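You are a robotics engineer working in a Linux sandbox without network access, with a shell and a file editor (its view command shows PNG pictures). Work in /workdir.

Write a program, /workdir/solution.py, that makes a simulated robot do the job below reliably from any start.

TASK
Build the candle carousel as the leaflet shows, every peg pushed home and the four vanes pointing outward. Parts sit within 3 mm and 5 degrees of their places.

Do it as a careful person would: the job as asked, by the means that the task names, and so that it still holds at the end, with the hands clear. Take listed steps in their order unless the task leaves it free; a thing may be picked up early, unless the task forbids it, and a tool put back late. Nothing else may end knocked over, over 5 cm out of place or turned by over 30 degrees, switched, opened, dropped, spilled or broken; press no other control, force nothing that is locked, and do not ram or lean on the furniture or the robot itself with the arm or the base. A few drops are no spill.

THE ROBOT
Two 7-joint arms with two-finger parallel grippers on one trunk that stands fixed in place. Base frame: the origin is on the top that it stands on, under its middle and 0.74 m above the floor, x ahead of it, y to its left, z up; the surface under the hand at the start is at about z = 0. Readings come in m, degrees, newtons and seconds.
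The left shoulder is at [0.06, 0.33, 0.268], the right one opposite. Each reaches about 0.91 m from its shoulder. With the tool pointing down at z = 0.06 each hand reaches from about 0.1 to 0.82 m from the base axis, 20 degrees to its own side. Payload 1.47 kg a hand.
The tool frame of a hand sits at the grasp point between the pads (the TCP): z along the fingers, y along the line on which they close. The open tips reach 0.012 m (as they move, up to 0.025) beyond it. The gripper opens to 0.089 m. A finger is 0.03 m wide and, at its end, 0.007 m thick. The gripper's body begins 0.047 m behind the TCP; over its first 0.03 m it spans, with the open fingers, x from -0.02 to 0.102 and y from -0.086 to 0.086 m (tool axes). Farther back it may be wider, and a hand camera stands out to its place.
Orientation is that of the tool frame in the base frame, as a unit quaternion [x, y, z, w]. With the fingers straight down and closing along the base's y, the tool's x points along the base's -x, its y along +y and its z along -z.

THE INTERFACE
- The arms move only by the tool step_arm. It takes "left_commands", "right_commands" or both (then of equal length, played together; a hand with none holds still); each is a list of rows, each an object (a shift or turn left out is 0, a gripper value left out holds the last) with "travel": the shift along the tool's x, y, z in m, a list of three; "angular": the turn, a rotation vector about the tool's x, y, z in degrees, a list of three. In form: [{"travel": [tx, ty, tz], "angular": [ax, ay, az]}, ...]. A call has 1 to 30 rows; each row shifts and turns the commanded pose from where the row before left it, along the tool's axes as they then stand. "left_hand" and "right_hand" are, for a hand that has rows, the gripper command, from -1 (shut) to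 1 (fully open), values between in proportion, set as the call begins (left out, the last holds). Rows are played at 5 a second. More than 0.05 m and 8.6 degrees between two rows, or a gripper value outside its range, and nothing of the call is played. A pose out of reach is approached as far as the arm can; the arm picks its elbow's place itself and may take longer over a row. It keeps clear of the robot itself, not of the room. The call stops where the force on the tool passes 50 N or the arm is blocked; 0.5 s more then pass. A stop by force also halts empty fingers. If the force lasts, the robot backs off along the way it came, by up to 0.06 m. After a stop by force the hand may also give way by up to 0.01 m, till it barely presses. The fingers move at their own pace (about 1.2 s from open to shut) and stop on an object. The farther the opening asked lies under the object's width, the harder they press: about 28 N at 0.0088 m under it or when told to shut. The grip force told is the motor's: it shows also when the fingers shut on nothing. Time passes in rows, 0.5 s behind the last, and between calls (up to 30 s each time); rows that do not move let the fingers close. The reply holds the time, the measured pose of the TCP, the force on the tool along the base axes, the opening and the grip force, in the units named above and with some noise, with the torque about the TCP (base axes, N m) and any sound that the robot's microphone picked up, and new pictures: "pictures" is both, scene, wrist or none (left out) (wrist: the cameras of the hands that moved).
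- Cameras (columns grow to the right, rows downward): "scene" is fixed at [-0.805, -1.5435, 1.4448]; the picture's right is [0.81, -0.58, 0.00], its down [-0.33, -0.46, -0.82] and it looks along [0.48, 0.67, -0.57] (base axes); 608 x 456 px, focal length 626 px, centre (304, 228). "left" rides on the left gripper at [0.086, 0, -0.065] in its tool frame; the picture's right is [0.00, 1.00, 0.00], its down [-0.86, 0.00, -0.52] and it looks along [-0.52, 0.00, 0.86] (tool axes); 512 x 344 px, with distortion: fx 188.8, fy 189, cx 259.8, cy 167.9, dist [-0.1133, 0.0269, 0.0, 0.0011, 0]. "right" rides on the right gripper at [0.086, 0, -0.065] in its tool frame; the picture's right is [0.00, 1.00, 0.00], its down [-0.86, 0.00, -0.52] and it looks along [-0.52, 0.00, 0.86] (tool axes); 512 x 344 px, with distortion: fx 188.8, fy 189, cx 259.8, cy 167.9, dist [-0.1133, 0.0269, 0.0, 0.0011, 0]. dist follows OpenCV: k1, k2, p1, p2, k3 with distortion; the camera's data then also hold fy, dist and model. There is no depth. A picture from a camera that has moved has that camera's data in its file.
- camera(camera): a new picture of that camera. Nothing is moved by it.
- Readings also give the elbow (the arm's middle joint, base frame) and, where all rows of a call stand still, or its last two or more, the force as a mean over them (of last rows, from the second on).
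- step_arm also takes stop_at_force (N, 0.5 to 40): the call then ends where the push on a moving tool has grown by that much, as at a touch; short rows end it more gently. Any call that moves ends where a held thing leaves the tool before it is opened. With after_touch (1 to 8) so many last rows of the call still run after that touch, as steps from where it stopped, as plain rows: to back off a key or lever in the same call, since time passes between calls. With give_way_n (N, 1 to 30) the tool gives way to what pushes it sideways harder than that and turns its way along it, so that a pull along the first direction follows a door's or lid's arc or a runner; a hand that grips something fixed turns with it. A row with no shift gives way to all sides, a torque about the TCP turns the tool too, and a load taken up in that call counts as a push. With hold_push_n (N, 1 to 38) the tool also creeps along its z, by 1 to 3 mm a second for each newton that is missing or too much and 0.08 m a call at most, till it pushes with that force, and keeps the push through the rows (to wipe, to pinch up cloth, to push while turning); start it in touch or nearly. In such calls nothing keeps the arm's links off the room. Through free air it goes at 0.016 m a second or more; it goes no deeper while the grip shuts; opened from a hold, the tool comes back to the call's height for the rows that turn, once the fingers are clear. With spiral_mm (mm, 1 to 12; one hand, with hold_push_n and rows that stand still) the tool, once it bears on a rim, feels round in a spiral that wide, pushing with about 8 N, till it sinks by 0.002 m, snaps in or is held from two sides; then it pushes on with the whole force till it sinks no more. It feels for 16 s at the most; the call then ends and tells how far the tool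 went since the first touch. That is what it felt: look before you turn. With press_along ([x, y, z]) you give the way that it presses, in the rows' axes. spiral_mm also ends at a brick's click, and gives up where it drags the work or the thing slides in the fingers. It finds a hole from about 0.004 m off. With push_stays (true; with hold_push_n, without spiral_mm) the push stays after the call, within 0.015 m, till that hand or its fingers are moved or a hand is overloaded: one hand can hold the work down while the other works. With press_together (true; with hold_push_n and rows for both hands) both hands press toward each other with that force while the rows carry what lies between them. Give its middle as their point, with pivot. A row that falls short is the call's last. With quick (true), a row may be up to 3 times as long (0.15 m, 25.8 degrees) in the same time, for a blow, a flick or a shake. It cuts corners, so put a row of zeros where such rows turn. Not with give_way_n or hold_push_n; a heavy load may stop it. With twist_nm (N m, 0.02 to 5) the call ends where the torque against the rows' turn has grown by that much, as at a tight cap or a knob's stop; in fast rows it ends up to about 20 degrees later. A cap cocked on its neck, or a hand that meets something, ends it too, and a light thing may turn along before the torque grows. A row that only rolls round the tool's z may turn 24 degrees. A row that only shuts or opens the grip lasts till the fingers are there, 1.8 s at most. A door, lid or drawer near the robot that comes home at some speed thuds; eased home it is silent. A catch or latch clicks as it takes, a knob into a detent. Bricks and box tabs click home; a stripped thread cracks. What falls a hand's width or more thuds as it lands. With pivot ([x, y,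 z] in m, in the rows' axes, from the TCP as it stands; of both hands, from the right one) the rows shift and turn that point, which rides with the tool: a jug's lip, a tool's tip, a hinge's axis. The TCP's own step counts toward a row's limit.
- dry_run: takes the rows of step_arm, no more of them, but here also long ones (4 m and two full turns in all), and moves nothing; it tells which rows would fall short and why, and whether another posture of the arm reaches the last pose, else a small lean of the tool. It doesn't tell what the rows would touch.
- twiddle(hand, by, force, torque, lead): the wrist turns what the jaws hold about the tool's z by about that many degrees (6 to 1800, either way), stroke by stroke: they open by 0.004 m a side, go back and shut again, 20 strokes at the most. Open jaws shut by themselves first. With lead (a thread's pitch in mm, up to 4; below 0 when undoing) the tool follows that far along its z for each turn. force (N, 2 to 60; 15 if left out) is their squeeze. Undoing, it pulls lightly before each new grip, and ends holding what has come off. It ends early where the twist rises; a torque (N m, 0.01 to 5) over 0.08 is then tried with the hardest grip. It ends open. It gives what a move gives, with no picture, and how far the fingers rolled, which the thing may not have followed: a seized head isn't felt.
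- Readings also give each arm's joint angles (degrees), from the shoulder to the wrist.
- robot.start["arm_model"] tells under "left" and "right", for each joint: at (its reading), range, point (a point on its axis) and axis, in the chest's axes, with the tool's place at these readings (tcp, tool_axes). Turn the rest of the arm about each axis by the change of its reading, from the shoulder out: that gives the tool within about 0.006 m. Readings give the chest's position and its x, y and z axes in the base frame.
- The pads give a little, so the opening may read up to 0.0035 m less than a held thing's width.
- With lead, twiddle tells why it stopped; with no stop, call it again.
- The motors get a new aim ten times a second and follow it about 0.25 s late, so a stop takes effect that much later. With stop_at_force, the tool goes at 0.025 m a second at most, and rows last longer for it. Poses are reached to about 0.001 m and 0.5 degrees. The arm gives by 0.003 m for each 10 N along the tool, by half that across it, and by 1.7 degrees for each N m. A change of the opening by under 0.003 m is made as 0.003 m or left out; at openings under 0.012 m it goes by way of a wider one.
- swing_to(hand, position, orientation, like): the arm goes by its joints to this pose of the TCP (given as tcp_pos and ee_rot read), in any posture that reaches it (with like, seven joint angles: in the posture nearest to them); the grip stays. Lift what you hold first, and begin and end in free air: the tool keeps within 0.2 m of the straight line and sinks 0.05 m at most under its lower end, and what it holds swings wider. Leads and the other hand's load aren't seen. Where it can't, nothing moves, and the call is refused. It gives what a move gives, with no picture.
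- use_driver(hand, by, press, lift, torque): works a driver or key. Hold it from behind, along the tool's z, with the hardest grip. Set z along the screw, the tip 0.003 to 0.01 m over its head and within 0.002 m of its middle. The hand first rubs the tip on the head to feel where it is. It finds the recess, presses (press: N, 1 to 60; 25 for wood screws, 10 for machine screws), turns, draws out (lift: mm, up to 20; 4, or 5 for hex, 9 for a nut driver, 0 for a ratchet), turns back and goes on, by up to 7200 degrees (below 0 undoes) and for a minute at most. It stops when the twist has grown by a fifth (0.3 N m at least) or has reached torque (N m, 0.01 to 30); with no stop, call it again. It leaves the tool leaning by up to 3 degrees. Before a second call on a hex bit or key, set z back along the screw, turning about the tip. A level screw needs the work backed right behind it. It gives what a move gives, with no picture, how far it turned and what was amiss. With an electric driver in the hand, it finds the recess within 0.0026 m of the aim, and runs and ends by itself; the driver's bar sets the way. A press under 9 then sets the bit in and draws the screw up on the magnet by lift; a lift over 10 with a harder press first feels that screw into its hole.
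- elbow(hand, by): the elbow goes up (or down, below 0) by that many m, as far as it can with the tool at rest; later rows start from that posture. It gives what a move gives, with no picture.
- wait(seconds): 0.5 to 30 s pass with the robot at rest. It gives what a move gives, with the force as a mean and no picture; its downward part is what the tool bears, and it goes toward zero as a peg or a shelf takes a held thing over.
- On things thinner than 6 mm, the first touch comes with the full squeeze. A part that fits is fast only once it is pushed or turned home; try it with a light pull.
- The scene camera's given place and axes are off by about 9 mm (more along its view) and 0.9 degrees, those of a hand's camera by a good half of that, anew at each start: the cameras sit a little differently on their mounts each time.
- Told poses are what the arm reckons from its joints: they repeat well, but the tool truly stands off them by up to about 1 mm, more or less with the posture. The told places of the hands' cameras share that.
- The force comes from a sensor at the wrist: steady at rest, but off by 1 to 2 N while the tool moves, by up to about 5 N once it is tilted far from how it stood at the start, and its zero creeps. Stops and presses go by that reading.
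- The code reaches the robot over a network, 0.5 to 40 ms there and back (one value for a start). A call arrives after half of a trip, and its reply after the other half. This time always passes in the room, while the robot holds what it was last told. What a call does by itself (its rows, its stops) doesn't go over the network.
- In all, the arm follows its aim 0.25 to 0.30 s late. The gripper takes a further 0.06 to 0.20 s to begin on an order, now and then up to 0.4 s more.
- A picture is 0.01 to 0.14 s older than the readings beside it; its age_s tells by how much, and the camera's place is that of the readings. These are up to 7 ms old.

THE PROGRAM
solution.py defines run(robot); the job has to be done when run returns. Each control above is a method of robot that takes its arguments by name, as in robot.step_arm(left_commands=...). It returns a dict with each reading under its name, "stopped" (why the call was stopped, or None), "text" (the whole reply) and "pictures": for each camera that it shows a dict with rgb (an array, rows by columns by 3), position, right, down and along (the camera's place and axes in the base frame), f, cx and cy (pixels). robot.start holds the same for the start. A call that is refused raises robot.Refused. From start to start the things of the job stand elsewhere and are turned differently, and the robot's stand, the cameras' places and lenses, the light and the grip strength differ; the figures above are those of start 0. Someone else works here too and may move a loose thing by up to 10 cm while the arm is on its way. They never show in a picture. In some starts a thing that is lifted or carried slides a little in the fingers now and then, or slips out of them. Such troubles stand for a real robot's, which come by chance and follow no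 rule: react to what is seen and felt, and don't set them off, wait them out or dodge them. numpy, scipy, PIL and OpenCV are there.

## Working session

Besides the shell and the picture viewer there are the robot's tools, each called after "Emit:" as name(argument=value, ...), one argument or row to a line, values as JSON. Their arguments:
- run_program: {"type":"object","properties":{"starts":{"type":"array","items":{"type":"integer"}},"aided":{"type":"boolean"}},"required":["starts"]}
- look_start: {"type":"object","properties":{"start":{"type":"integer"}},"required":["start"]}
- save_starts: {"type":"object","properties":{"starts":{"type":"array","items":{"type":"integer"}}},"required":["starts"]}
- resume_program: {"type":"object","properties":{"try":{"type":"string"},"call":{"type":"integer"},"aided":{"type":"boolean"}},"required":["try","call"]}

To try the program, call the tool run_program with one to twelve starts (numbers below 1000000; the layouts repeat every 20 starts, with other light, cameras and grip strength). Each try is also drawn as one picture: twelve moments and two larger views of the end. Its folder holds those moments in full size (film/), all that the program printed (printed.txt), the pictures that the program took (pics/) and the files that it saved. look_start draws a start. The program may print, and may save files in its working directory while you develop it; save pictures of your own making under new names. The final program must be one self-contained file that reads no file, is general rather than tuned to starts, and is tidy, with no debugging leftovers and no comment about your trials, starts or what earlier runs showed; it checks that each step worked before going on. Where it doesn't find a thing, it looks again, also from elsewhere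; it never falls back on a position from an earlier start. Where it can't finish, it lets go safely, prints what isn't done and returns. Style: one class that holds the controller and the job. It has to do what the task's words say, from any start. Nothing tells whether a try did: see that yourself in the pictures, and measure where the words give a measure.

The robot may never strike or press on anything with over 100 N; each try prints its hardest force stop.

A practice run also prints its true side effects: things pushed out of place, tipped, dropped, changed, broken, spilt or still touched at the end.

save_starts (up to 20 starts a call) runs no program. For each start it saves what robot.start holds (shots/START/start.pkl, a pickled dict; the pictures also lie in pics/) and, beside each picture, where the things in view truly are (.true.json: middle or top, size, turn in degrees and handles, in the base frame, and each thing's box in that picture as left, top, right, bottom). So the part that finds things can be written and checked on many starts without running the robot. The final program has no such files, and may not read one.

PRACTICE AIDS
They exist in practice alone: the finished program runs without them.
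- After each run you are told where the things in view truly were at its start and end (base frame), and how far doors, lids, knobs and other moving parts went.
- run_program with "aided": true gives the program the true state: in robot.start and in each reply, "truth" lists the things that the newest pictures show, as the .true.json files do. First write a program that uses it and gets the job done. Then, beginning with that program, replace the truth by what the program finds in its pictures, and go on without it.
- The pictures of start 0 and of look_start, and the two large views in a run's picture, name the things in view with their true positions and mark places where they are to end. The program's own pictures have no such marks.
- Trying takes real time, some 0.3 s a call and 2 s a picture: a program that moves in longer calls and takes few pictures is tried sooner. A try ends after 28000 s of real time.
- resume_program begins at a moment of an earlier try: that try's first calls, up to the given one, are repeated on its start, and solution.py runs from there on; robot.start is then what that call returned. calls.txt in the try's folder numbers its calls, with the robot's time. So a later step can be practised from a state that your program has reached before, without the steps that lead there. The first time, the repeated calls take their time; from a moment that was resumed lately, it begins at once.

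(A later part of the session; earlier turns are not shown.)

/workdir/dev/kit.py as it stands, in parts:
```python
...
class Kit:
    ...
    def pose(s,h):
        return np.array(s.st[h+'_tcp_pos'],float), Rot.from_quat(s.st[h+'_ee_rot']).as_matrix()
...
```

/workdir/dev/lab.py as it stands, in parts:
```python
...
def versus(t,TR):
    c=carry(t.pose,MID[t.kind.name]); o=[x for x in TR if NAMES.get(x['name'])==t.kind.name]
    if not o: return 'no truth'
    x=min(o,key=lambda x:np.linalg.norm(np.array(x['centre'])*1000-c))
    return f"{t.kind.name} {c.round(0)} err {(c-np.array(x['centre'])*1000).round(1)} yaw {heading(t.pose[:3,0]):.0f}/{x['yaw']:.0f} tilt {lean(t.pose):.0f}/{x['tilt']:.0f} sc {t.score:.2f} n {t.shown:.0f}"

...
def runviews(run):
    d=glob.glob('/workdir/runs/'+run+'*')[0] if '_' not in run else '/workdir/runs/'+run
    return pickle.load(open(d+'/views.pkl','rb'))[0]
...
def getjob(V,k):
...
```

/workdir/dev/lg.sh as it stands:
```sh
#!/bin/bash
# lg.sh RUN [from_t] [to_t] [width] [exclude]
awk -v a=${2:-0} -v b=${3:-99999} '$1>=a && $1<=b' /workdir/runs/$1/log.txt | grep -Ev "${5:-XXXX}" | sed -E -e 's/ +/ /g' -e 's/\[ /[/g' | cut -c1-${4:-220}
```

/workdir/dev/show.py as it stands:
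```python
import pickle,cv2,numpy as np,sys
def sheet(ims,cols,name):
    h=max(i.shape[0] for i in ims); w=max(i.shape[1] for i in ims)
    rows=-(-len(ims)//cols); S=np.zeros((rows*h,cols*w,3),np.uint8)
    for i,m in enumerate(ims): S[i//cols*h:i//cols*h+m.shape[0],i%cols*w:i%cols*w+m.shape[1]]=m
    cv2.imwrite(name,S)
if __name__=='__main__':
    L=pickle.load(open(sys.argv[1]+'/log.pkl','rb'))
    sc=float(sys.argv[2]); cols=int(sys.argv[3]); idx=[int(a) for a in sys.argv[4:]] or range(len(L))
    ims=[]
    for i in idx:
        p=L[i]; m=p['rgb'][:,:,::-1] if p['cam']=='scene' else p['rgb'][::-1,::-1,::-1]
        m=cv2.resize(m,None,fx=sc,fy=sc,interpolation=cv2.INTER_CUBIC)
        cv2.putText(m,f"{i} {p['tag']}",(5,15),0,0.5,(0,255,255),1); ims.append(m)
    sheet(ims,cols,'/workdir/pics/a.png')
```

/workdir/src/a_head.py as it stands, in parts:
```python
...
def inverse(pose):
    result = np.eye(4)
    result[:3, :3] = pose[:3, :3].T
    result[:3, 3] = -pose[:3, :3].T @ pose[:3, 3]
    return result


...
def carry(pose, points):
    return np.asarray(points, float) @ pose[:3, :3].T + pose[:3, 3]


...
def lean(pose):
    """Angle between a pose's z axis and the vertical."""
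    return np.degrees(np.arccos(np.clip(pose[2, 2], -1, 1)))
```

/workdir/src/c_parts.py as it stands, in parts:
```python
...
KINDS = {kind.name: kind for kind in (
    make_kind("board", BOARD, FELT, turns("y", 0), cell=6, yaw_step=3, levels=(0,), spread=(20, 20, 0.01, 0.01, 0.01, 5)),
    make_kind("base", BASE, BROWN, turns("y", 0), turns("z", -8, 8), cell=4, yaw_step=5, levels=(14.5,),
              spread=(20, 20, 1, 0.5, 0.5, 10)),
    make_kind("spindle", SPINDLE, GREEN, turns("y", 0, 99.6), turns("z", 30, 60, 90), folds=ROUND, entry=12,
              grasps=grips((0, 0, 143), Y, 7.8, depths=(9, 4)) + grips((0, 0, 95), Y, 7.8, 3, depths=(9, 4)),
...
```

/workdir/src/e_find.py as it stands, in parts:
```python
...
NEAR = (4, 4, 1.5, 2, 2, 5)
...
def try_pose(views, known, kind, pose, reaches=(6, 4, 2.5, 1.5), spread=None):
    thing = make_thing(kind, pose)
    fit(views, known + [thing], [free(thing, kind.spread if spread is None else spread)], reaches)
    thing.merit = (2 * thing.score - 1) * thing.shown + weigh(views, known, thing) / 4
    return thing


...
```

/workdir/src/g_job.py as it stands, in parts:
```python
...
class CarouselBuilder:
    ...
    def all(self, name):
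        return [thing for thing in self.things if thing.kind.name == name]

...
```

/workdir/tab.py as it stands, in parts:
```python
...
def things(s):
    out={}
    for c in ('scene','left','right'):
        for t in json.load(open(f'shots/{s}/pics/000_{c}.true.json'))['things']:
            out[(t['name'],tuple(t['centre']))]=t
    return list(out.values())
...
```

View /workdir/pics/a.png

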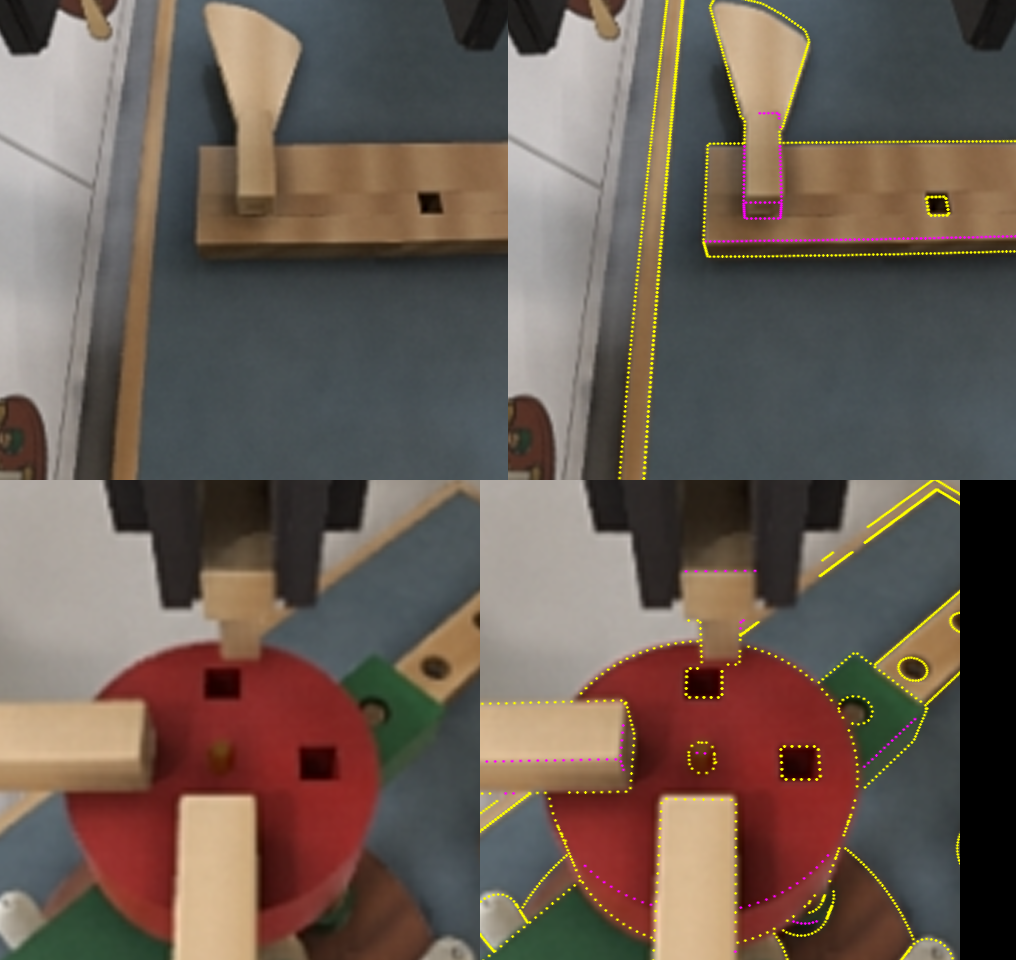

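```bash
cd /workdir/dev && cat > l2.py <<'EOF'
from lab import *
for run,k in (('020_start5',45),('020_start5',49),('020_start5',53),('020_start7',45),('020_start7',49)):
    V=runviews(run); j,h,v=getjob(V,k); TR=[x for x in v.truth if 'centre' in x]
    t=min(j.all('vane'),key=lambda t:np.linalg.norm(t.pose[:2,3]-h.pose[:2,3])); O=[o for o in j.things if o is not t]
    b=try_pose([v],O[1:]+[t],KINDS['board'],j.things[0].pose,(3,2,1.5),(3,3,2,.2,.2,.5)); print(run,k,'board',versus(b,TR), 'survey',t.pose[:3,3])
    for sp,re in ((NEAR,(8,5,3,2,1.5)),(NEAR,(3,2,1.5)),((4,4,3,4,4,5),(8,5,3,2,1.5)),((4,4,3,4,4,5),(3,2,1.5))):
        s=try_pose([v],O,t.kind,t.pose,re,sp); print('  ',versus(s,TR),'%.1f'%lean(s.pose),'origin',s.pose[:3,3],'peg in board',carry(inverse(b.pose)@s.pose,(0,0,-7)))
    print('   true',[x['centre'] for x in TR if x['name']=='wooden vane'])
EOF
timeout 200 python3 l2.py
```

```text
020_start5 45 board board [342.  25.  15.] err [ 1.5 -0.   1.2] yaw 0/-90 tilt 0/0 sc 0.81 n 578 survey [ 326.57 -160.08   28.81]
   vane [ 327. -203.   27.] err [1.8 0.2 0.4] yaw -90/-90 tilt 6/6 sc 0.85 n 79 5.6 origin [ 327.01 -159.35   30.01] peg in board [ -14.55 -183.64   22.18]
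   vane [ 327. -203.   27.] err [1.8 0.2 0.3] yaw -90/-90 tilt 6/6 sc 0.85 n 80 5.6 origin [ 327.01 -159.34   29.99] peg in board [ -14.55 -183.63   22.15]
   vane [ 327. -203.   28.] err [ 1.7 -0.4  0.6] yaw -90/-90 tilt 7/6 sc 0.86 n 79 6.8 origin [ 326.94 -159.98   31.24] peg in board [ -14.67 -184.11   23.42]
   vane [ 327. -203.   28.] err [ 1.7 -0.4  0.6] yaw -90/-90 tilt 7/6 sc 0.86 n 79 6.8 origin [ 326.94 -159.98   31.23] peg in board [ -14.67 -184.11   23.4 ]
   true [[0.134, -0.174, 0.011], [0.325, -0.203, 0.027], [0.385, -0.203, 0.027], [0.445, -0.203, 0.027]]
020_start5 49 board board [341.  25.  15.] err [ 1.3 -0.2  1.2] yaw 0/-90 tilt 0/0 sc 0.82 n 612 survey [ 386.91 -159.99   28.54]
   vane [ 387. -203.   27.] err [ 1.7 -0.1  0.1] yaw -90/-90 tilt 6/6 sc 0.81 n 79 5.6 origin [ 386.84 -159.65   29.74] peg in board [  45.48 -183.83   21.89]
   vane [ 387. -203.   27.] err [ 1.7 -0.1  0.1] yaw -90/-90 tilt 6/6 sc 0.81 n 80 5.6 origin [ 386.84 -159.67   29.75] peg in board [  45.48 -183.85   21.9 ]
   vane [ 387. -204.   27.] err [ 1.7 -0.7  0.3] yaw -90/-90 tilt 7/6 sc 0.83 n 79 6.8 origin [ 386.85 -160.33   30.86] peg in board [  45.47 -184.36   23.02]
   vane [ 387. -204.   27.] err [ 1.7 -0.7  0.3] yaw -90/-90 tilt 7/6 sc 0.83 n 79 6.8 origin [ 386.85 -160.34   30.84] peg in board [  45.46 -184.37   23.01]
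   true [[0.134, -0.174, 0.011], [0.282, -0.019, 0.202], [0.385, -0.203, 0.027], [0.445, -0.203, 0.027]]
020_start5 53 board board [341.  25.  15.] err [ 1.1 -0.4  0.9] yaw 0/-90 tilt 0/0 sc 0.83 n 634 survey [ 447.21 -159.93   28.23]
   vane [ 447. -203.   27.] err [1.7 0.2 0.1] yaw -90/-90 tilt 5/6 sc 0.85 n 79 5.4 origin [ 446.71 -159.3    29.63] peg in board [ 105.62 -183.35   22.23]
   vane [ 447. -203.   27.] err [1.7 0.2 0.1] yaw -90/-90 tilt 5/6 sc 0.85 n 79 5.4 origin [ 446.71 -159.3    29.61] peg in board [ 105.62 -183.34   22.2 ]
   vane [ 447. -203.   27.] err [ 1.7 -0.1  0.5] yaw -90/-90 tilt 6/6 sc 0.87 n 79 6.5 origin [ 446.68 -159.73   30.86] peg in board [ 105.55 -183.64   23.47]
   vane [ 447. -203.   27.] err [ 1.7 -0.1  0.5] yaw -90/-90 tilt 6/6 sc 0.87 n 79 6.5 origin [ 446.68 -159.74   30.86] peg in board [ 105.55 -183.64   23.47]
   true [[0.134, -0.174, 0.011], [0.283, -0.02, 0.202], [0.369, -0.019, 0.202], [0.445, -0.203, 0.027]]
020_start7 45 board board [340.  24.  15.] err [ 0.1 -1.1  0.7] yaw -0/-90 tilt 0/0 sc 0.74 n 686 survey [ 324.76 -159.72   28.41]
   vane [ 325. -205.   28.] err [-0.2 -1.8  0.6] yaw -89/-90 tilt 4/6 sc 0.76 n 71 4.1 origin [ 324.25 -161.28   29.19] peg in board [ -15.78 -184.74   21.42]
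   vane [ 325. -204.   28.] err [-0.2 -1.5  0.8] yaw -89/-90 tilt 3/6 sc 0.72 n 67 3.1 origin [ 324.04 -160.94   28.69] peg in board [ -16.   -184.52   20.91]
   vane [ 325. -205.   27.] err [-0.3 -1.6  0. ] yaw -90/-90 tilt 6/6 sc 0.80 n 72 6.5 origin [ 324.81 -161.26   30.45] peg in board [ -15.18 -184.42   22.71]
   vane [ 325. -205.   27.] err [-0.4 -1.7  0. ] yaw -90/-90 tilt 6/6 sc 0.80 n 72 6.5 origin [ 324.8  -161.26   30.41] peg in board [ -15.19 -184.43   22.67]
   true [[0.202, -0.21, 0.015], [0.325, -0.203, 0.027], [0.385, -0.204, 0.086], [0.445, -0.203, 0.027]]
020_start7 49 board board [340.  24.  15.] err [-0.2 -1.1  0.6] yaw -0/-90 tilt 0/0 sc 0.74 n 643 survey [ 324.76 -159.72   28.41]
   vane [ 325. -204.   27.] err [-0.5 -1.4  0.3] yaw -90/-90 tilt 6/6 sc 0.82 n 94 5.8 origin [ 324.26 -160.98   30.22] peg in board [ -15.44 -184.24   22.6 ]
   vane [ 325. -204.   27.] err [-0.5 -1.4  0.3] yaw -90/-90 tilt 6/6 sc 0.82 n 94 5.8 origin [ 324.26 -160.98   30.21] peg in board [ -15.44 -184.23   22.6 ]
   vane [ 325. -204.   28.] err [-0.3 -1.4  0.5] yaw -90/-90 tilt 6/6 sc 0.83 n 94 6.3 origin [ 324.81 -160.96   30.85] peg in board [ -14.89 -184.14   23.24]
   vane [ 325. -204.   27.] err [-0.4 -1.5  0.4] yaw -90/-90 tilt 6/6 sc 0.83 n 92 6.3 origin [ 324.68 -161.09   30.71] peg in board [ -15.03 -184.28   23.1 ]
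   true [[0.202, -0.21, 0.015], [0.325, -0.203, 0.027], [0.289, -0.048, 0.202], [0.446, -0.204, 0.087]]
```

```bash
cd /workdir && dev/lg.sh 020_start1 380 1300 250 " sight |        | dry "; dev/lg.sh 020_start1 0 1300 250 | grep " dry " | grep -v plan | cut -d' ' -f4- | sed -e 's/[0-9]\+/N/g' | sort | uniq -c | sort -rn | head -8
```

```text
 386.4 58.5 look 24 left [241 265 143] yaw -120 tilt 15
 397.7 58.6 took w 14.0 F [-0.1 0.1 0.3]
 401.2 58.6 == deliver left call 300
 402.0 58.7 look 25 left [232 251 145] yaw -120 tilt 14
 402.0 58.9 load candle [230 248 109] yaw 0 tilt 0.8 err [0.2 -2.0 0.5] true -90/0.0 sc 0.84 n 52 c 0.88 moved [0.4 -0.1 0.3 0.1 0.2 -0.0]
 402.0 59.0 seat [276 18 101] yaw -163 tilt 15 cost -1.0
 407.9 59.1 look 26 left [277 19 129] yaw -163 tilt 15
 407.9 59.5 load candle [273 18 94] yaw -43 tilt 0.2 err [-0.1 -1.5 0.6] true -133/1.0 sc 0.61 n 54 c 0.76 moved [-0.0 0.0 -0.0 -0.1 0.0 0.0]
 427.1 59.7 feed True [1:-0.3,0.1] (-1.0,0.2,-0.2|-0.1,0.4,1.0) (-0.8,0.3,-0.2|-0.4,1.0,2.9) (-0.8,0.2,-0.2|-0.7,1.9,5.5) (-0.9,0.1,-0.2|-0.4,0.9,2.9)
 433.0 59.8 look 27 left [292 22 159] yaw -163 tilt 15
 433.0 60.1 seated candle [273 17 67] yaw -43 tilt 0.2 err [1.7 -1.2 0.8] true -133/0.0 sc 0.74 n 43 c 0.87
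 433.0 60.1 == pick candle call 326
 469.7 80.5 look 28 left [240 221 143] yaw -120 tilt 15
 477.3 80.6 took w 14.0 F [-0.1 0.3 0.2]
 480.9 80.6 == deliver left call 346
 481.6 80.7 look 29 left [233 207 145] yaw -120 tilt 14
 481.6 80.9 load candle [232 204 110] yaw 0 tilt 0.7 err [0.6 -0.8 1.1] true -90/1.0 sc 0.89 n 50 c 0.89 moved [0.3 -0.1 0.2 0.2 0.2 -0.0]
 481.6 81.2 seat [195 -98 101] yaw 17 tilt 15 cost -0.7
 494.9 81.5 look 30 left [196 -99 128] yaw 17 tilt 15
 494.9 81.9 load candle [200 -97 94] yaw 137 tilt 0.1 err [1.0 -0.4 0.8] true 47/1.0 sc 0.81 n 51 c 0.83 moved [-0.2 0.1 -0.2 -0.1 -0.1 0.0]
 514.2 82.2 feed True [1:0.1,-0.4] (0.0,-0.0,13.0|-0.5,0.3,1.0) (-0.4,0.2,12.5|-1.1,0.1,2.3) (-0.4,-0.1,0.2|0.1,-0.0,1.3) (-0.2,-0.1,0.2|-1.0,1.3,2.6) (-0.3,-0.0,0.2|-0.6,-0.6,5.5) (-0.3,-0.0,0.2|-0.4,-0.2,3.4)
 520.3 82.3 look 31 left [179 -103 158] yaw 17 tilt 15
 520.3 82.7 seated candle [197 -97 66] yaw 137 tilt 0.5 err [0.2 -0.8 0.2] true 47/0.0 sc 0.89 n 43 c 0.89
 520.3 82.7 == pick candle call 373
 520.3 82.7 !! pick RuntimeError('the left hand has no free way')
 524.0 82.7 survey
 528.1 82.8 look 32 left [247 107 270] yaw 45 tilt 15
 532.4 82.9 look 33 left [253 196 270] yaw 135 tilt 15
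 537.6 82.9 look 34 left [326 62 270] yaw -145 tilt 15
 541.6 83.0 look 35 left [253 197 270] yaw -70 tilt 15
 555.2 83.1 look 36 right [249 -106 269] yaw -45 tilt 15
 559.6 83.1 look 37 right [254 -196 270] yaw -135 tilt 15
 563.8 83.2 look 38 right [326 -60 271] yaw 145 tilt 15
 568.7 83.2 look 39 right [253 -197 270] yaw 70 tilt 15
 568.7 92.5 mounts [5.7 -2.2 5.3 -0.4 0.3 0.5] [5.6 -1.6 3.1 0.3 -0.1 0.2]
 568.7 92.5 board [291 -25 14] yaw 0 tilt 0.0 err [1.0 -0.3 -0.0] true -90/0.0 sc 0.81 n 6150 c -1.00 
 568.7 92.5 base [235 -40 28] yaw -73 tilt 0.1 err [0.9 -0.5 0.3] true 107/0.0 sc 0.70 n 2197 c 0.82 
 568.7 92.5 candle [231 115 51] yaw 0 tilt 0.2 err [0.8 -0.1 1.3] true -90/0.0 sc 0.85 n 128 c 0.80 
 568.7 92.5 candle [231 160 51] yaw 0 tilt 0.3 err [0.8 -0.1 1.3] true -90/0.0 sc 0.77 n 108 c 0.76 
 568.7 92.5 vane [276 -253 27] yaw -90 tilt 5.4 err [1.1 0.0 0.2] true -90/6.0 sc 0.87 n 270 c 0.89 
 568.7 92.5 vane [336 -253 27] yaw -90 tilt 5.8 err [1.4 -0.0 -0.0] true -90/6.0 sc 0.88 n 280 c 0.91 
 568.7 92.5 vane [396 -253 27] yaw -90 tilt 6.0 err [1.5 0.0 0.2] true -90/6.0 sc 0.89 n 312 c 0.91 
 568.7 92.5 hub [403 -67 23] yaw -173 tilt 0.5 err [1.1 -0.2 1.2] true 7/0.0 sc 0.87 n 554 c 0.94 
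 568.7 92.5 vane [174 -249 24] yaw 111 tilt 74.8 err [0.7 -1.4 0.1] true 111/77.0 sc 0.69 n 261 c 0.79 
 568.7 92.5 spindle [235 -40 119] yaw -118 tilt 0.0 err [1.1 -0.5 0.8] true -118/0.0 sc 0.76 n 865 c 0.85 HOME
 568.7 92.5 pillar [250 -88 99] yaw 2 tilt 0.2 err [0.7 -0.6 1.0] true -87/0.0 sc 0.74 n 244 c 0.94 HOME
 568.7 92.5 pillar [221 8 99] yaw 107 tilt 0.2 err [0.5 -0.8 1.0] true 17/0.0 sc 0.73 n 268 c 0.92 HOME
 568.7 92.5 yoke [235 -40 162] yaw -73 tilt 0.1 err [0.4 -0.7 0.9] true -73/0.0 sc 0.81 n 1174 c 0.96 HOME
 568.7 92.5 candle [272 17 67] yaw -43 tilt 0.2 err [1.1 -0.5 1.5] true -133/0.0 sc 0.86 n 177 c 0.87 HOME
 568.7 92.5 candle [198 -96 67] yaw 137 tilt 0.2 err [0.7 -0.4 1.2] true 47/0.0 sc 0.77 n 108 c 0.89 HOME
 568.7 92.5 == pick candle call 397
 618.8 115.7 look 40 left [237 179 144] yaw -105 tilt 15
 627.5 115.8 took w 14.0 F [-0.1 0.3 0.3]
 631.1 115.8 == deliver left call 423
 631.8 115.9 look 41 left [233 164 147] yaw -105 tilt 15
 631.8 116.1 load candle [232 160 112] yaw -0 tilt 0.6 err [0.9 -0.6 1.6] true -90/0.0 sc 0.81 n 43 c 0.85 moved [0.1 0.1 0.2 -0.0 0.1 0.0]
 631.8 116.3 seat [301 -65 101] yaw -163 tilt 15 cost 0.7
 638.5 116.4 look 42 left [301 -64 129] yaw -163 tilt 16
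 638.5 116.8 load candle [297 -65 93] yaw -58 tilt 0.5 err [0.8 -1.2 1.3] true -149/1.0 sc 0.70 n 51 c 0.74 moved [0.1 0.1 0.1 -0.1 0.0 0.0]
 656.6 117.1 feed True [1:-0.2,0.2] (-0.0,-0.3,1.0|-0.2,0.2,1.5) (-0.0,-0.2,1.0|-0.3,0.4,2.9) (0.0,-0.4,1.0|-0.6,1.2,5.1) (0.0,-0.4,1.0|-0.4,0.5,3.3)
 662.7 117.2 look 43 left [316 -61 159] yaw -163 tilt 15
 662.7 117.6 seated candle [298 -67 66] yaw -58 tilt 0.5 err [0.6 -0.6 0.3] true -150/0.0 sc 0.74 n 46 c 0.88
 662.7 117.6 == pick candle call 448
 668.9 137.1 survey
 695.5 137.1 look 44 left [297 169 269] yaw 0 tilt 15
 700.8 137.2 look 45 left [300 65 269] yaw 91 tilt 15
 706.1 137.2 look 46 left [265 199 270] yaw -180 tilt 15
 710.5 137.3 look 47 left [330 163 270] yaw -90 tilt 15
 725.0 137.4 look 48 right [296 -169 270] yaw -0 tilt 15
 730.3 137.4 look 49 right [301 -65 270] yaw -90 tilt 15
 734.7 137.5 look 50 right [265 -199 270] yaw -180 tilt 15
 739.0 137.5 look 51 right [332 -163 270] yaw 90 tilt 15
 739.0 146.0 mounts [5.7 -2.2 5.3 -0.4 0.3 0.5] [5.6 -1.6 3.1 0.3 -0.1 0.2]
 739.0 146.0 board [291 -25 14] yaw 0 tilt 0.0 err [0.9 -0.5 -0.0] true -90/0.0 sc 0.81 n 6269 c -1.00 
 739.0 146.0 base [235 -40 28] yaw -73 tilt 0.1 err [1.0 -0.6 0.4] true 107/0.0 sc 0.67 n 1935 c 0.81 
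 739.0 146.0 candle [231 115 52] yaw 0 tilt 0.1 err [0.9 -0.3 1.6] true -90/0.0 sc 0.85 n 128 c 0.80 
 739.0 146.0 vane [276 -253 27] yaw -90 tilt 5.8 err [1.0 -0.2 0.2] true -90/6.0 sc 0.87 n 270 c 0.89 
 739.0 146.0 vane [336 -253 27] yaw -90 tilt 6.1 err [1.2 -0.2 0.1] true -90/6.0 sc 0.88 n 280 c 0.91 
 739.0 146.0 vane [396 -253 27] yaw -90 tilt 5.8 err [1.5 -0.1 -0.0] true -90/6.0 sc 0.89 n 312 c 0.91 
 739.0 146.0 hub [403 -67 23] yaw -172 tilt 0.7 err [1.2 -0.3 0.9] true 7/0.0 sc 0.87 n 554 c 0.94 
 739.0 146.0 vane [173 -249 23] yaw 111 tilt 74.7 err [0.5 -1.4 -0.6] true 111/77.0 sc 0.69 n 261 c 0.79 
 739.0 146.0 spindle [235 -40 119] yaw -118 tilt 0.0 err [1.2 -0.6 0.9] true -118/0.0 sc 0.75 n 924 c 0.85 HOME
 739.0 146.0 pillar [250 -88 99] yaw 2 tilt 0.0 err [0.9 -0.6 1.0] true -87/0.0 sc 0.73 n 294 c 0.94 HOME
 739.0 146.0 pillar [221 8 99] yaw 107 tilt 0.2 err [0.6 -0.7 0.9] true 17/0.0 sc 0.75 n 255 c 0.92 HOME
 739.0 146.0 yoke [235 -40 162] yaw -73 tilt 0.1 err [0.5 -0.7 1.1] true -73/0.0 sc 0.82 n 1110 c 0.96 HOME
 739.0 146.0 candle [272 17 68] yaw -43 tilt 0.1 err [1.1 -0.7 1.6] true -133/0.0 sc 0.89 n 179 c 0.87 HOME
 739.0 146.0 candle [198 -97 68] yaw 137 tilt 0.3 err [0.6 -0.5 1.6] true 47/0.0 sc 0.82 n 128 c 0.89 HOME
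 739.0 146.0 candle [298 -66 67] yaw -58 tilt 0.1 err [0.7 -0.4 1.4] true -150/0.0 sc 0.79 n 187 c 0.88 HOME
 739.0 146.0 == pick candle call 482
 753.9 165.6 end calls 492 views 52
```

```bash
cd /workdir && dev/lg.sh 020_start7 730 1300 250 " sight |        | dry | look .* tilt 15"; dev/lg.sh 020_start7 0 1300 280 | grep " dry " | grep -v plan | cut -d' ' -f4- | sed -e 's/[0-9]\+/N/g' | sort | uniq -c | sort -rn | head -8
```

```text
 732.1 86.4 took w 12.0 F [-0.1 -0.2 0.1]
 735.5 86.4 == deliver right call 523
 736.3 86.5 look 45 right [385 -173 115] yaw -91 tilt 5
 736.3 86.7 load vane [385 -204 88] yaw -90 tilt 6.5 err [-0.0 0.2 2.3] true -91/6.0 sc 0.66 n 37 c 0.90 moved [0.2 -0.1 -2.8 0.2 1.5 -0.1]
 736.3 86.7 seat [281 -15 229] yaw -80 tilt 1 cost 8.8
 742.3 86.8 look 46 right [281 -16 255] yaw -80 tilt 2
 742.3 87.0 load vane [287 -49 232] yaw -80 tilt 0.6 err [-0.9 0.1 2.1] true -80/2.0 sc 0.58 n 32 c 0.77 moved [-0.0 -0.0 -0.0 0.0 -0.0 0.0]
 764.2 87.5 feed True [5:-0.2,-0.1] (0.2,-0.2,0.9|-0.1,-0.2,1.0) (0.3,-0.3,0.8|-0.2,-0.4,2.8) (0.7,-0.9,0.8|-0.5,-0.4,4.4) (0.2,-0.1,0.8|-0.4,-0.2,3.1)
 770.1 87.5 look 47 right [282 -16 289] yaw -80 tilt 0
 770.1 88.1 seated vane [289 -49 203] yaw -78 tilt 2.9 err [0.1 -1.1 0.9] true -78/3.0 sc 0.76 n 92 c 0.92
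 770.1 88.1 == pick vane call 551
 785.7 88.5 look 48 right [445 -175 115] yaw -90 tilt 3
 793.5 88.8 took w 12.0 F [-0.7 -0.2 0.4]
 796.9 88.8 == deliver right call 569
 797.7 88.8 look 49 right [445 -175 115] yaw -91 tilt 5
 797.7 89.0 load vane [445 -205 88] yaw -90 tilt 6.4 err [-0.8 -0.7 1.5] true -91/6.0 sc 0.69 n 38 c 0.93 moved [0.2 -0.1 -2.1 0.2 1.1 -0.1]
 797.7 89.1 seat [248 5 229] yaw -168 tilt 1 cost 9.7
 804.7 89.1 look 50 right [249 3 256] yaw -169 tilt 1
 804.7 89.4 load vane [218 -4 232] yaw -168 tilt 0.1 err [-0.2 -1.5 1.5] true -169/2.0 sc 0.68 n 44 c 0.92 moved [0.0 0.1 0.0 -0.0 0.1 -0.0]
 825.4 89.9 feed True [3:0.0,0.2] (-0.2,0.1,0.5|-0.1,0.2,2.6) (-0.1,0.6,0.3|-0.3,0.1,4.4) (-0.1,0.6,0.3|-0.6,0.2,4.5)
 831.8 89.9 look 51 right [250 4 287] yaw -169 tilt 2
 831.8 90.5 seated vane [216 -2 202] yaw -168 tilt 3.5 err [-0.3 -1.4 0.3] true -168/3.0 sc 0.81 n 112 c 0.93
 831.8 90.5 == pick vane call 596
 836.7 90.9 survey
 882.6 100.8 mounts [4.4 3.5 6.1 -0.2 0.4 -0.2] [-3.9 7.2 6.0 -0.4 0.3 -0.1]
 882.6 100.8 board [340 24 14] yaw -0 tilt 0.0 err [0.3 -0.7 -0.0] true -90/0.0 sc 0.83 n 6016 c -1.00 
 882.6 100.8 base [276 12 28] yaw 145 tilt 0.5 err [0.1 -0.9 0.1] true -35/0.0 sc 0.65 n 1947 c 0.81 
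 882.6 100.8 vane [325 -203 27] yaw -90 tilt 5.5 err [0.2 -0.5 -0.3] true -90/6.0 sc 0.92 n 311 c 0.91 
 882.6 100.8 vane [202 -210 15] yaw -63 tilt 13.2 err [-0.3 -0.3 0.3] true -63/15.0 sc 0.84 n 277 c 0.91 
 882.6 100.8 spindle [276 12 119] yaw -6 tilt 0.3 err [-0.0 -0.8 0.5] true -126/0.0 sc 0.73 n 730 c 0.87 HOME
 882.6 100.8 pillar [235 41 98] yaw -140 tilt 0.2 err [-0.2 0.0 0.3] true 130/0.0 sc 0.73 n 303 c 0.94 HOME
 882.6 100.8 pillar [317 -17 99] yaw -5 tilt 0.4 err [-0.1 -0.5 1.0] true -98/0.0 sc 0.71 n 231 c 0.92 HOME
 882.6 100.8 yoke [276 12 162] yaw -35 tilt 0.7 err [-0.0 -0.8 0.8] true 145/0.0 sc 0.57 n 574 c 0.94 HOME
 882.6 100.8 candle [210 -6 67] yaw -65 tilt 0.5 err [-0.6 -0.7 0.5] true -156/0.0 sc 0.80 n 108 c 0.90 HOME
 882.6 100.8 candle [270 80 67] yaw 130 tilt 0.4 err [0.5 0.3 0.8] true 40/0.0 sc 0.82 n 114 c 0.89 HOME
 882.6 100.8 candle [342 30 67] yaw 115 tilt 0.6 err [0.1 -0.3 0.5] true 22/0.0 sc 0.77 n 110 c 0.84 HOME
 882.6 100.8 candle [282 -56 67] yaw -95 tilt 0.4 err [0.4 -0.6 0.7] true 174/0.0 sc 0.86 n 82 c 0.82 HOME
 882.6 100.8 hub [276 12 193] yaw -168 tilt 1.5 err [-0.1 -0.2 0.5] true -168/1.0 sc 0.70 n 741 c 0.83 HOME
 882.6 100.8 vane [288 -48 203] yaw -78 tilt 3.9 err [-0.1 0.2 1.0] true -78/3.0 sc 0.69 n 602 c 0.92 HOME
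 882.6 100.8 vane [216 -1 203] yaw -168 tilt 3.3 err [0.2 0.1 0.9] true -168/3.0 sc 0.70 n 654 c 0.93 HOME
 882.6 100.8 == pick vane call 620
 899.7 101.3 survey
 951.0 112.5 mounts [4.4 3.5 6.1 -0.2 0.4 -0.2] [-3.9 7.2 6.0 -0.4 0.3 -0.1]
 951.0 112.5 board [340 24 14] yaw -0 tilt 0.0 err [0.1 -0.7 -0.0] true -90/0.0 sc 0.84 n 6406 c -1.00 
 951.0 112.5 base [276 12 28] yaw 145 tilt 0.5 err [-0.0 -0.9 0.1] true -35/0.0 sc 0.65 n 1718 c 0.79 
 951.0 112.5 vane [325 -204 27] yaw -90 tilt 6.2 err [-0.1 -0.7 -0.1] true -90/6.0 sc 0.92 n 311 c 0.91 
 951.0 112.5 vane [202 -210 15] yaw -63 tilt 13.5 err [-0.4 -0.2 0.3] true -63/15.0 sc 0.84 n 277 c 0.91 
 951.0 112.5 spindle [276 12 118] yaw -6 tilt 0.6 err [-0.2 -1.3 0.4] true -126/0.0 sc 0.72 n 686 c 0.87 HOME
 951.0 112.5 pillar [235 41 98] yaw -140 tilt 0.1 err [-0.2 -0.4 0.4] true 130/0.0 sc 0.77 n 260 c 0.94 HOME
 951.0 112.5 pillar [317 -17 98] yaw -5 tilt 0.2 err [-0.2 -1.1 0.3] true -98/0.0 sc 0.77 n 271 c 0.92 HOME
 951.0 112.5 yoke [276 12 162] yaw -35 tilt 0.5 err [0.0 -0.8 0.8] true 145/0.0 sc 0.80 n 828 c 0.94 HOME
 951.0 112.5 candle [210 -6 67] yaw -65 tilt 0.2 err [-0.6 -0.6 0.6] true -156/0.0 sc 0.72 n 115 c 0.90 HOME
 951.0 112.5 candle [270 80 67] yaw 130 tilt 0.1 err [0.2 -0.1 1.0] true 40/0.0 sc 0.87 n 110 c 0.89 HOME
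 951.0 112.5 candle [342 30 67] yaw 115 tilt 0.2 err [-0.1 -0.4 0.9] true 22/0.0 sc 0.80 n 151 c 0.84 HOME
 951.0 112.5 candle [282 -56 67] yaw -95 tilt 0.4 err [0.3 -0.8 1.1] true 174/0.0 sc 0.82 n 103 c 0.82 HOME
 951.0 112.5 hub [276 12 194] yaw -168 tilt 0.8 err [-0.2 -0.1 0.8] true -168/1.0 sc 0.77 n 1073 c 0.83 HOME
 951.0 112.5 vane [288 -48 203] yaw -78 tilt 3.0 err [-0.2 0.1 1.4] true -78/3.0 sc 0.76 n 695 c 0.92 HOME
 951.0 112.5 vane [216 -1 203] yaw -168 tilt 3.4 err [0.1 0.2 1.0] true -168/3.0 sc 0.76 n 907 c 0.93 HOME
 951.0 112.5 == pick vane call 647
 979.5 113.0 look 68 right [326 -213 106] yaw -90 tilt 36
 988.0 113.4 took w 12.0 F [-0.6 -0.5 0.5]
 991.6 113.4 == deliver right call 664
 992.3 113.4 look 69 right [325 -177 119] yaw -90 tilt 37
 992.3 114.0 load vane [325 -205 90] yaw -90 tilt 6.2 err [-0.3 -1.9 2.1] true -90/6.0 sc 0.77 n 12 c 0.90 moved [0.8 0.0 -1.3 0.0 -0.7 -0.0]
 992.3 114.1 seat [305 18 232] yaw 12 tilt 30 cost 12.4
1001.6 114.2 look 70 right [305 17 258] yaw 12 tilt 30
1001.6 115.2 !! sight_load RuntimeError('the vane is not seen in the fingers')
1010.6 115.2 end calls 673 views 71
```

```bash
cd /workdir; ls; wc -l src/*.py; cat build.py; cat dev/hook.py
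```

```text
build.py
dev
pics
runs
shots
solution.py
src
start0
tab.py
   94 src/a_head.py
  181 src/b_model.py
  190 src/c_parts.py
  228 src/d_see.py
  141 src/e_find.py
  109 src/f_plan.py
  612 src/g_job.py
 1555 total
import glob,sys
s=''.join(open(f).read() for f in sorted(glob.glob('/workdir/src/[a-g]_*.py')))
if len(sys.argv)>1:
    s+=f"\n\nHOOK={sys.argv[1]!r}\nexec(compile(open('/workdir/dev/hook.py').read(),'hook.py','exec'))\n"
open('/workdir/solution.py','w').write(s); compile(s,'solution.py','exec'); print(len(s.split('\n')),'lines')
import os,time,pickle,traceback,re
try:
    import threadpoolctl; threadpoolctl.threadpool_limits(1)
except Exception: pass
cv2.setNumThreads(1)
np.set_printoptions(precision=1,suppress=True,linewidth=200,floatmode='fixed')
LOG=open('log.txt','w',buffering=1); G=Record(t=0,truth={},views=[],depth=0,job=None,dry=0)
NAMES={'carousel base':'base','tree spindle':'spindle','turned pillar':'pillar','yoke bar':'yoke','rotor hub':'hub','wooden vane':'vane','carousel candle':'candle','parts board':'board'}
MID=dict(base=(0,0,15.5),spindle=(0,0,90),pillar=(0,0,69),yoke=(0,0,8),hub=(0,0,10),vane=(43.5,0,1.5),candle=(0,0,37.5),board=(0,0,14))
def log(*a): print('%6.1f %5.1f'%(G.t,time.process_time()),' '*G.depth,*a,file=LOG)
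def versus(t,pose=None):
    pose=t.pose if pose is None else pose
    c=carry(pose,MID[t.kind.name]); o=[x for x in G.truth or [] if NAMES.get(x['name'])==t.kind.name]
    s=f"{t.kind.name} {c.round().astype(int)} yaw {heading(pose[:3,0]):.0f} tilt {lean(pose):.1f}"
    if o:
        x=min(o,key=lambda x:np.linalg.norm(np.array(x['centre'])*1000-c)); s+=f" err {c-np.array(x['centre'])*1000} true {x.get('yaw') or 0:.0f}/{x.get('tilt') or 0:.1f}"
    return s+" sc %.2f n %.0f c %.2f"%(getattr(t,'score',-1),getattr(t,'shown',-1),getattr(t,'colour',-1))
def brief(p): 
    return f"{p[:3,3].round().astype(int)} yaw {heading(-p[:3,0]):.0f} tilt {180-lean(p):.0f}"
def snap(t): return dict(kind=t.kind.name,pose=t.pose,held=t.held,home=t.home)
def state(j): return dict(things=[snap(t) for t in j.things],surveyed=getattr(j.things[1],'surveyed',None) if j.things else None,surveys=j.surveys,hands=[dict(mount=h.mount,offset=h.offset,pose=h.pose,opening=h.opening,roll=h.roll,calibrated=h.calibrated,load=h.load and snap(h.load),site=getattr(h,'site',None),gripped=getattr(h,'gripped',None),grasp=h.load and [g is h.grasp for g in h.load.kind.grasps].index(True)) for h in j.hands])
def unsnap(d):
    t=make_thing(KINDS[d['kind']],d['pose'],d['held']); t.home=d['home']; return t
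def restore(j,s):
    j.things=[unsnap(d) for d in s['things']]; j.surveys=s['surveys']
    if j.things: j.things[1].surveyed=s['surveyed']
    for h,d in zip(j.hands,s['hands']):
        h.mount,h.offset,h.calibrated,h.site=d['mount'],d['offset'],d['calibrated'],d['site']; h.pose=h.told@h.offset; h.gripped=d.get('gripped',d['load'] and d['load']['pose'])
        h.load=d['load'] and unsnap(d['load']); h.grasp=h.load and h.load.kind.grasps[d['grasp']]
class Spy:
    def __init__(s,r): s.r=r; s.start=r.start; s.Refused=r.Refused; s.n=0
    def __getattr__(s,name):
        def call(**kw):
            s.n+=1; rep=getattr(s.r,name)(**kw); G.t=rep.get('t',G.t); G.rep=rep
            if rep.get('truth'): G.truth=rep['truth']
            if name=='dry_run':
                G.dry+=1
                if 'every row' not in rep['text']: log('dry',rep['text'][:230].replace('\n',' '))
            else:
                o=[l for l in rep['text'].split('\n') if not(l.split(':')[0].split('_')[0] in('left','right','t','truth') or 'joints allow' in l or l.startswith(('chest','pictures','the force is')))]
                if o: log('NOTE',' | '.join(o)[:300])
            return rep
        return call
def wrapm(name,before=None,after=None):
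    f=getattr(CarouselBuilder,name)
    def g(self,*a,**k):
        if before: before(self,*a,**k)
        G.depth+=1
        try: r=f(self,*a,**k)
        except Exception as e:
            G.depth-=1
            if not getattr(e,'told',0): e.told=1; log('!!',name,repr(e))
            raise
        G.depth-=1
        if after: after(self,r,*a,**k)
        return r
    setattr(CarouselBuilder,name,g)
def after_look(j,v,h):
    p=G.rep['pictures'][h.name]; v.index=len(G.views)
    G.views.append(dict(png=cv2.imencode('.png',np.asarray(p['rgb']),[cv2.IMWRITE_PNG_COMPRESSION,1])[1],tool=v.tool,lens=v.lens,opening=v.opening,hand=j.hands.index(h) if 0 else int(h.side<0),state=state(j),truth=G.truth,call=j.robot.n)); log('look',v.index,h.name,brief(h.pose))
wrapm('look',after=after_look)
def after_survey(j,r):
    log('mounts',*[to_twist(inverse(MOUNT)@h.mount) for h in j.hands])
    for t in j.things: log('  ',versus(t),'HOME'*bool(t.home))
wrapm('survey',lambda j:log('survey'),after_survey)
def mark(j,what):
    log('==',what,'call',j.robot.n); G.marks[j.robot.n]=state(j)
G.marks={}
wrapm('pick',lambda j,k:mark(j,'pick '+k.name))
wrapm('deliver',lambda j,h:mark(j,'deliver '+h.name))
wrapm('plan_pick',after=lambda j,r,k:log('plan',r and (r.hand.name,brief(r.pose),'site',r.grasp.site.round().tolist(),'w',r.grasp.width,r.opening,'cost %.1f'%r.cost),'dry',G.dry))
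wrapm('seat',lambda j,h,p:log('seat',brief(p.pose),'cost %.1f'%p.cost),lambda j,r,h,p:log('seated',versus(j.things[-1])))
wrapm('plan_meeting',after=lambda j,r,g,t:log('meeting',r and (brief(r.pose),brief(r.pose@t.pose),'cost %.1f %.1f'%(r.cost,t.cost))))
wrapm('take',after=lambda j,r,h,t,p,o:log('took w %.1f'%h.opening,'F',h.force))
wrapm('set_down',lambda j,h:log('set_down'))
def b_load(j,h,v): G.was=h.load.pose
wrapm('sight_load',b_load,lambda j,r,h,v:log('load',versus(G.best,h.pose@h.load.pose),'moved',to_twist(shift(*-carry(G.was,h.site))@h.load.pose@inverse(G.was)@shift(*carry(G.was,h.site)))))
wrapm('sight_carousel',after=lambda j,r,*a:log('sight',' ; '.join(versus(t) for t in j.things if t.kind.name=='base' or t.home and t.kind.name in('spindle','hub'))))
def b_feed(j,h,goal,*a): G.trace=[]; G.goal=goal; G.f0=h.force; G.tip=np.zeros(3)
def b_settle(j,h,goal,tip=np.zeros(3)): G.tip=tip; G.n0=j.robot.n
def a_settle(j,r,h,goal,*a):
    if G.goal is not None: G.trace.append('[%d:%.1f,%.1f]'%(j.robot.n-G.n0,*carry(turn('z',-heading(G.goal[:3,0])),carry(h.pose,G.tip)-carry(G.goal,G.tip))[:2]))
wrapm('settle',b_settle,a_settle)
def a_feed(j,r,h,goal,*a): log('feed',r,' '.join(G.trace)); G.goal=None
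G.goal=None
wrapm('feed',b_feed,a_feed)
_play=CarouselBuilder.play
def play(j,h,poses,rest=1,**k):
    r=_play(j,h,poses,rest,**k)
    if G.goal is not None:
        d=carry(h.pose,G.tip)-carry(G.goal,G.tip); f=h.force-G.f0; R=turn('z',-heading(G.goal[:3,0])); d=carry(R,d); f=carry(R,f)
        if np.abs(f).max()>.9: G.trace.append('(%.1f,%.1f,%.1f|%.1f,%.1f,%.1f)'%(*d,*f))
    elif len(poses) and apart(h.pose,poses[-1])[0]>2: log('residual',apart(h.pose,poses[-1]))
    return r
CarouselBuilder.play=play
_conv=convincing
def convincing(t):
    r=_conv(t); G.best=t
    if t and hasattr(t,'kind') and not t.held and (G.depth<=2 and G.inpick or not r and t.colour>.4): log('seen' if r else 'unconvincing',versus(t))
    return r
G.inpick=0
wrapm('take',lambda j,*a:setattr(G,'inpick',1),lambda j,*a:setattr(G,'inpick',0))
def run(robot):
    global MOST_SETBACKS
    spy=Spy(robot); j=G.job=CarouselBuilder(spy); env=dict(globals(),j=j,spy=spy)
    try:
        for part in HOOK.split(';'):
            if part.startswith('most='): MOST_SETBACKS=int(part[5:])
            if part.startswith('from='):
                r,n=part[5:].split(':'); restore(j,pickle.load(open(f'/workdir/runs/{r}/views.pkl','rb'))[1][int(n)]); spy.n=int(n)
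                sv=j.survey; j.survey=lambda: setattr(j,'survey',sv); rc=j.recover; j.recover=lambda: setattr(j,'recover',rc)
            if part.startswith('exec='): exec(open('/workdir/dev/'+part[5:]).read(),env)
        j.build()
    except SystemExit: pass
    except Exception: traceback.print_exc(file=LOG); print(traceback.format_exc()[-600:])
    finally:
        log('end calls',spy.n,'views',len(G.views)); pickle.dump((G.views,G.marks),open('views.pkl','wb'))
```

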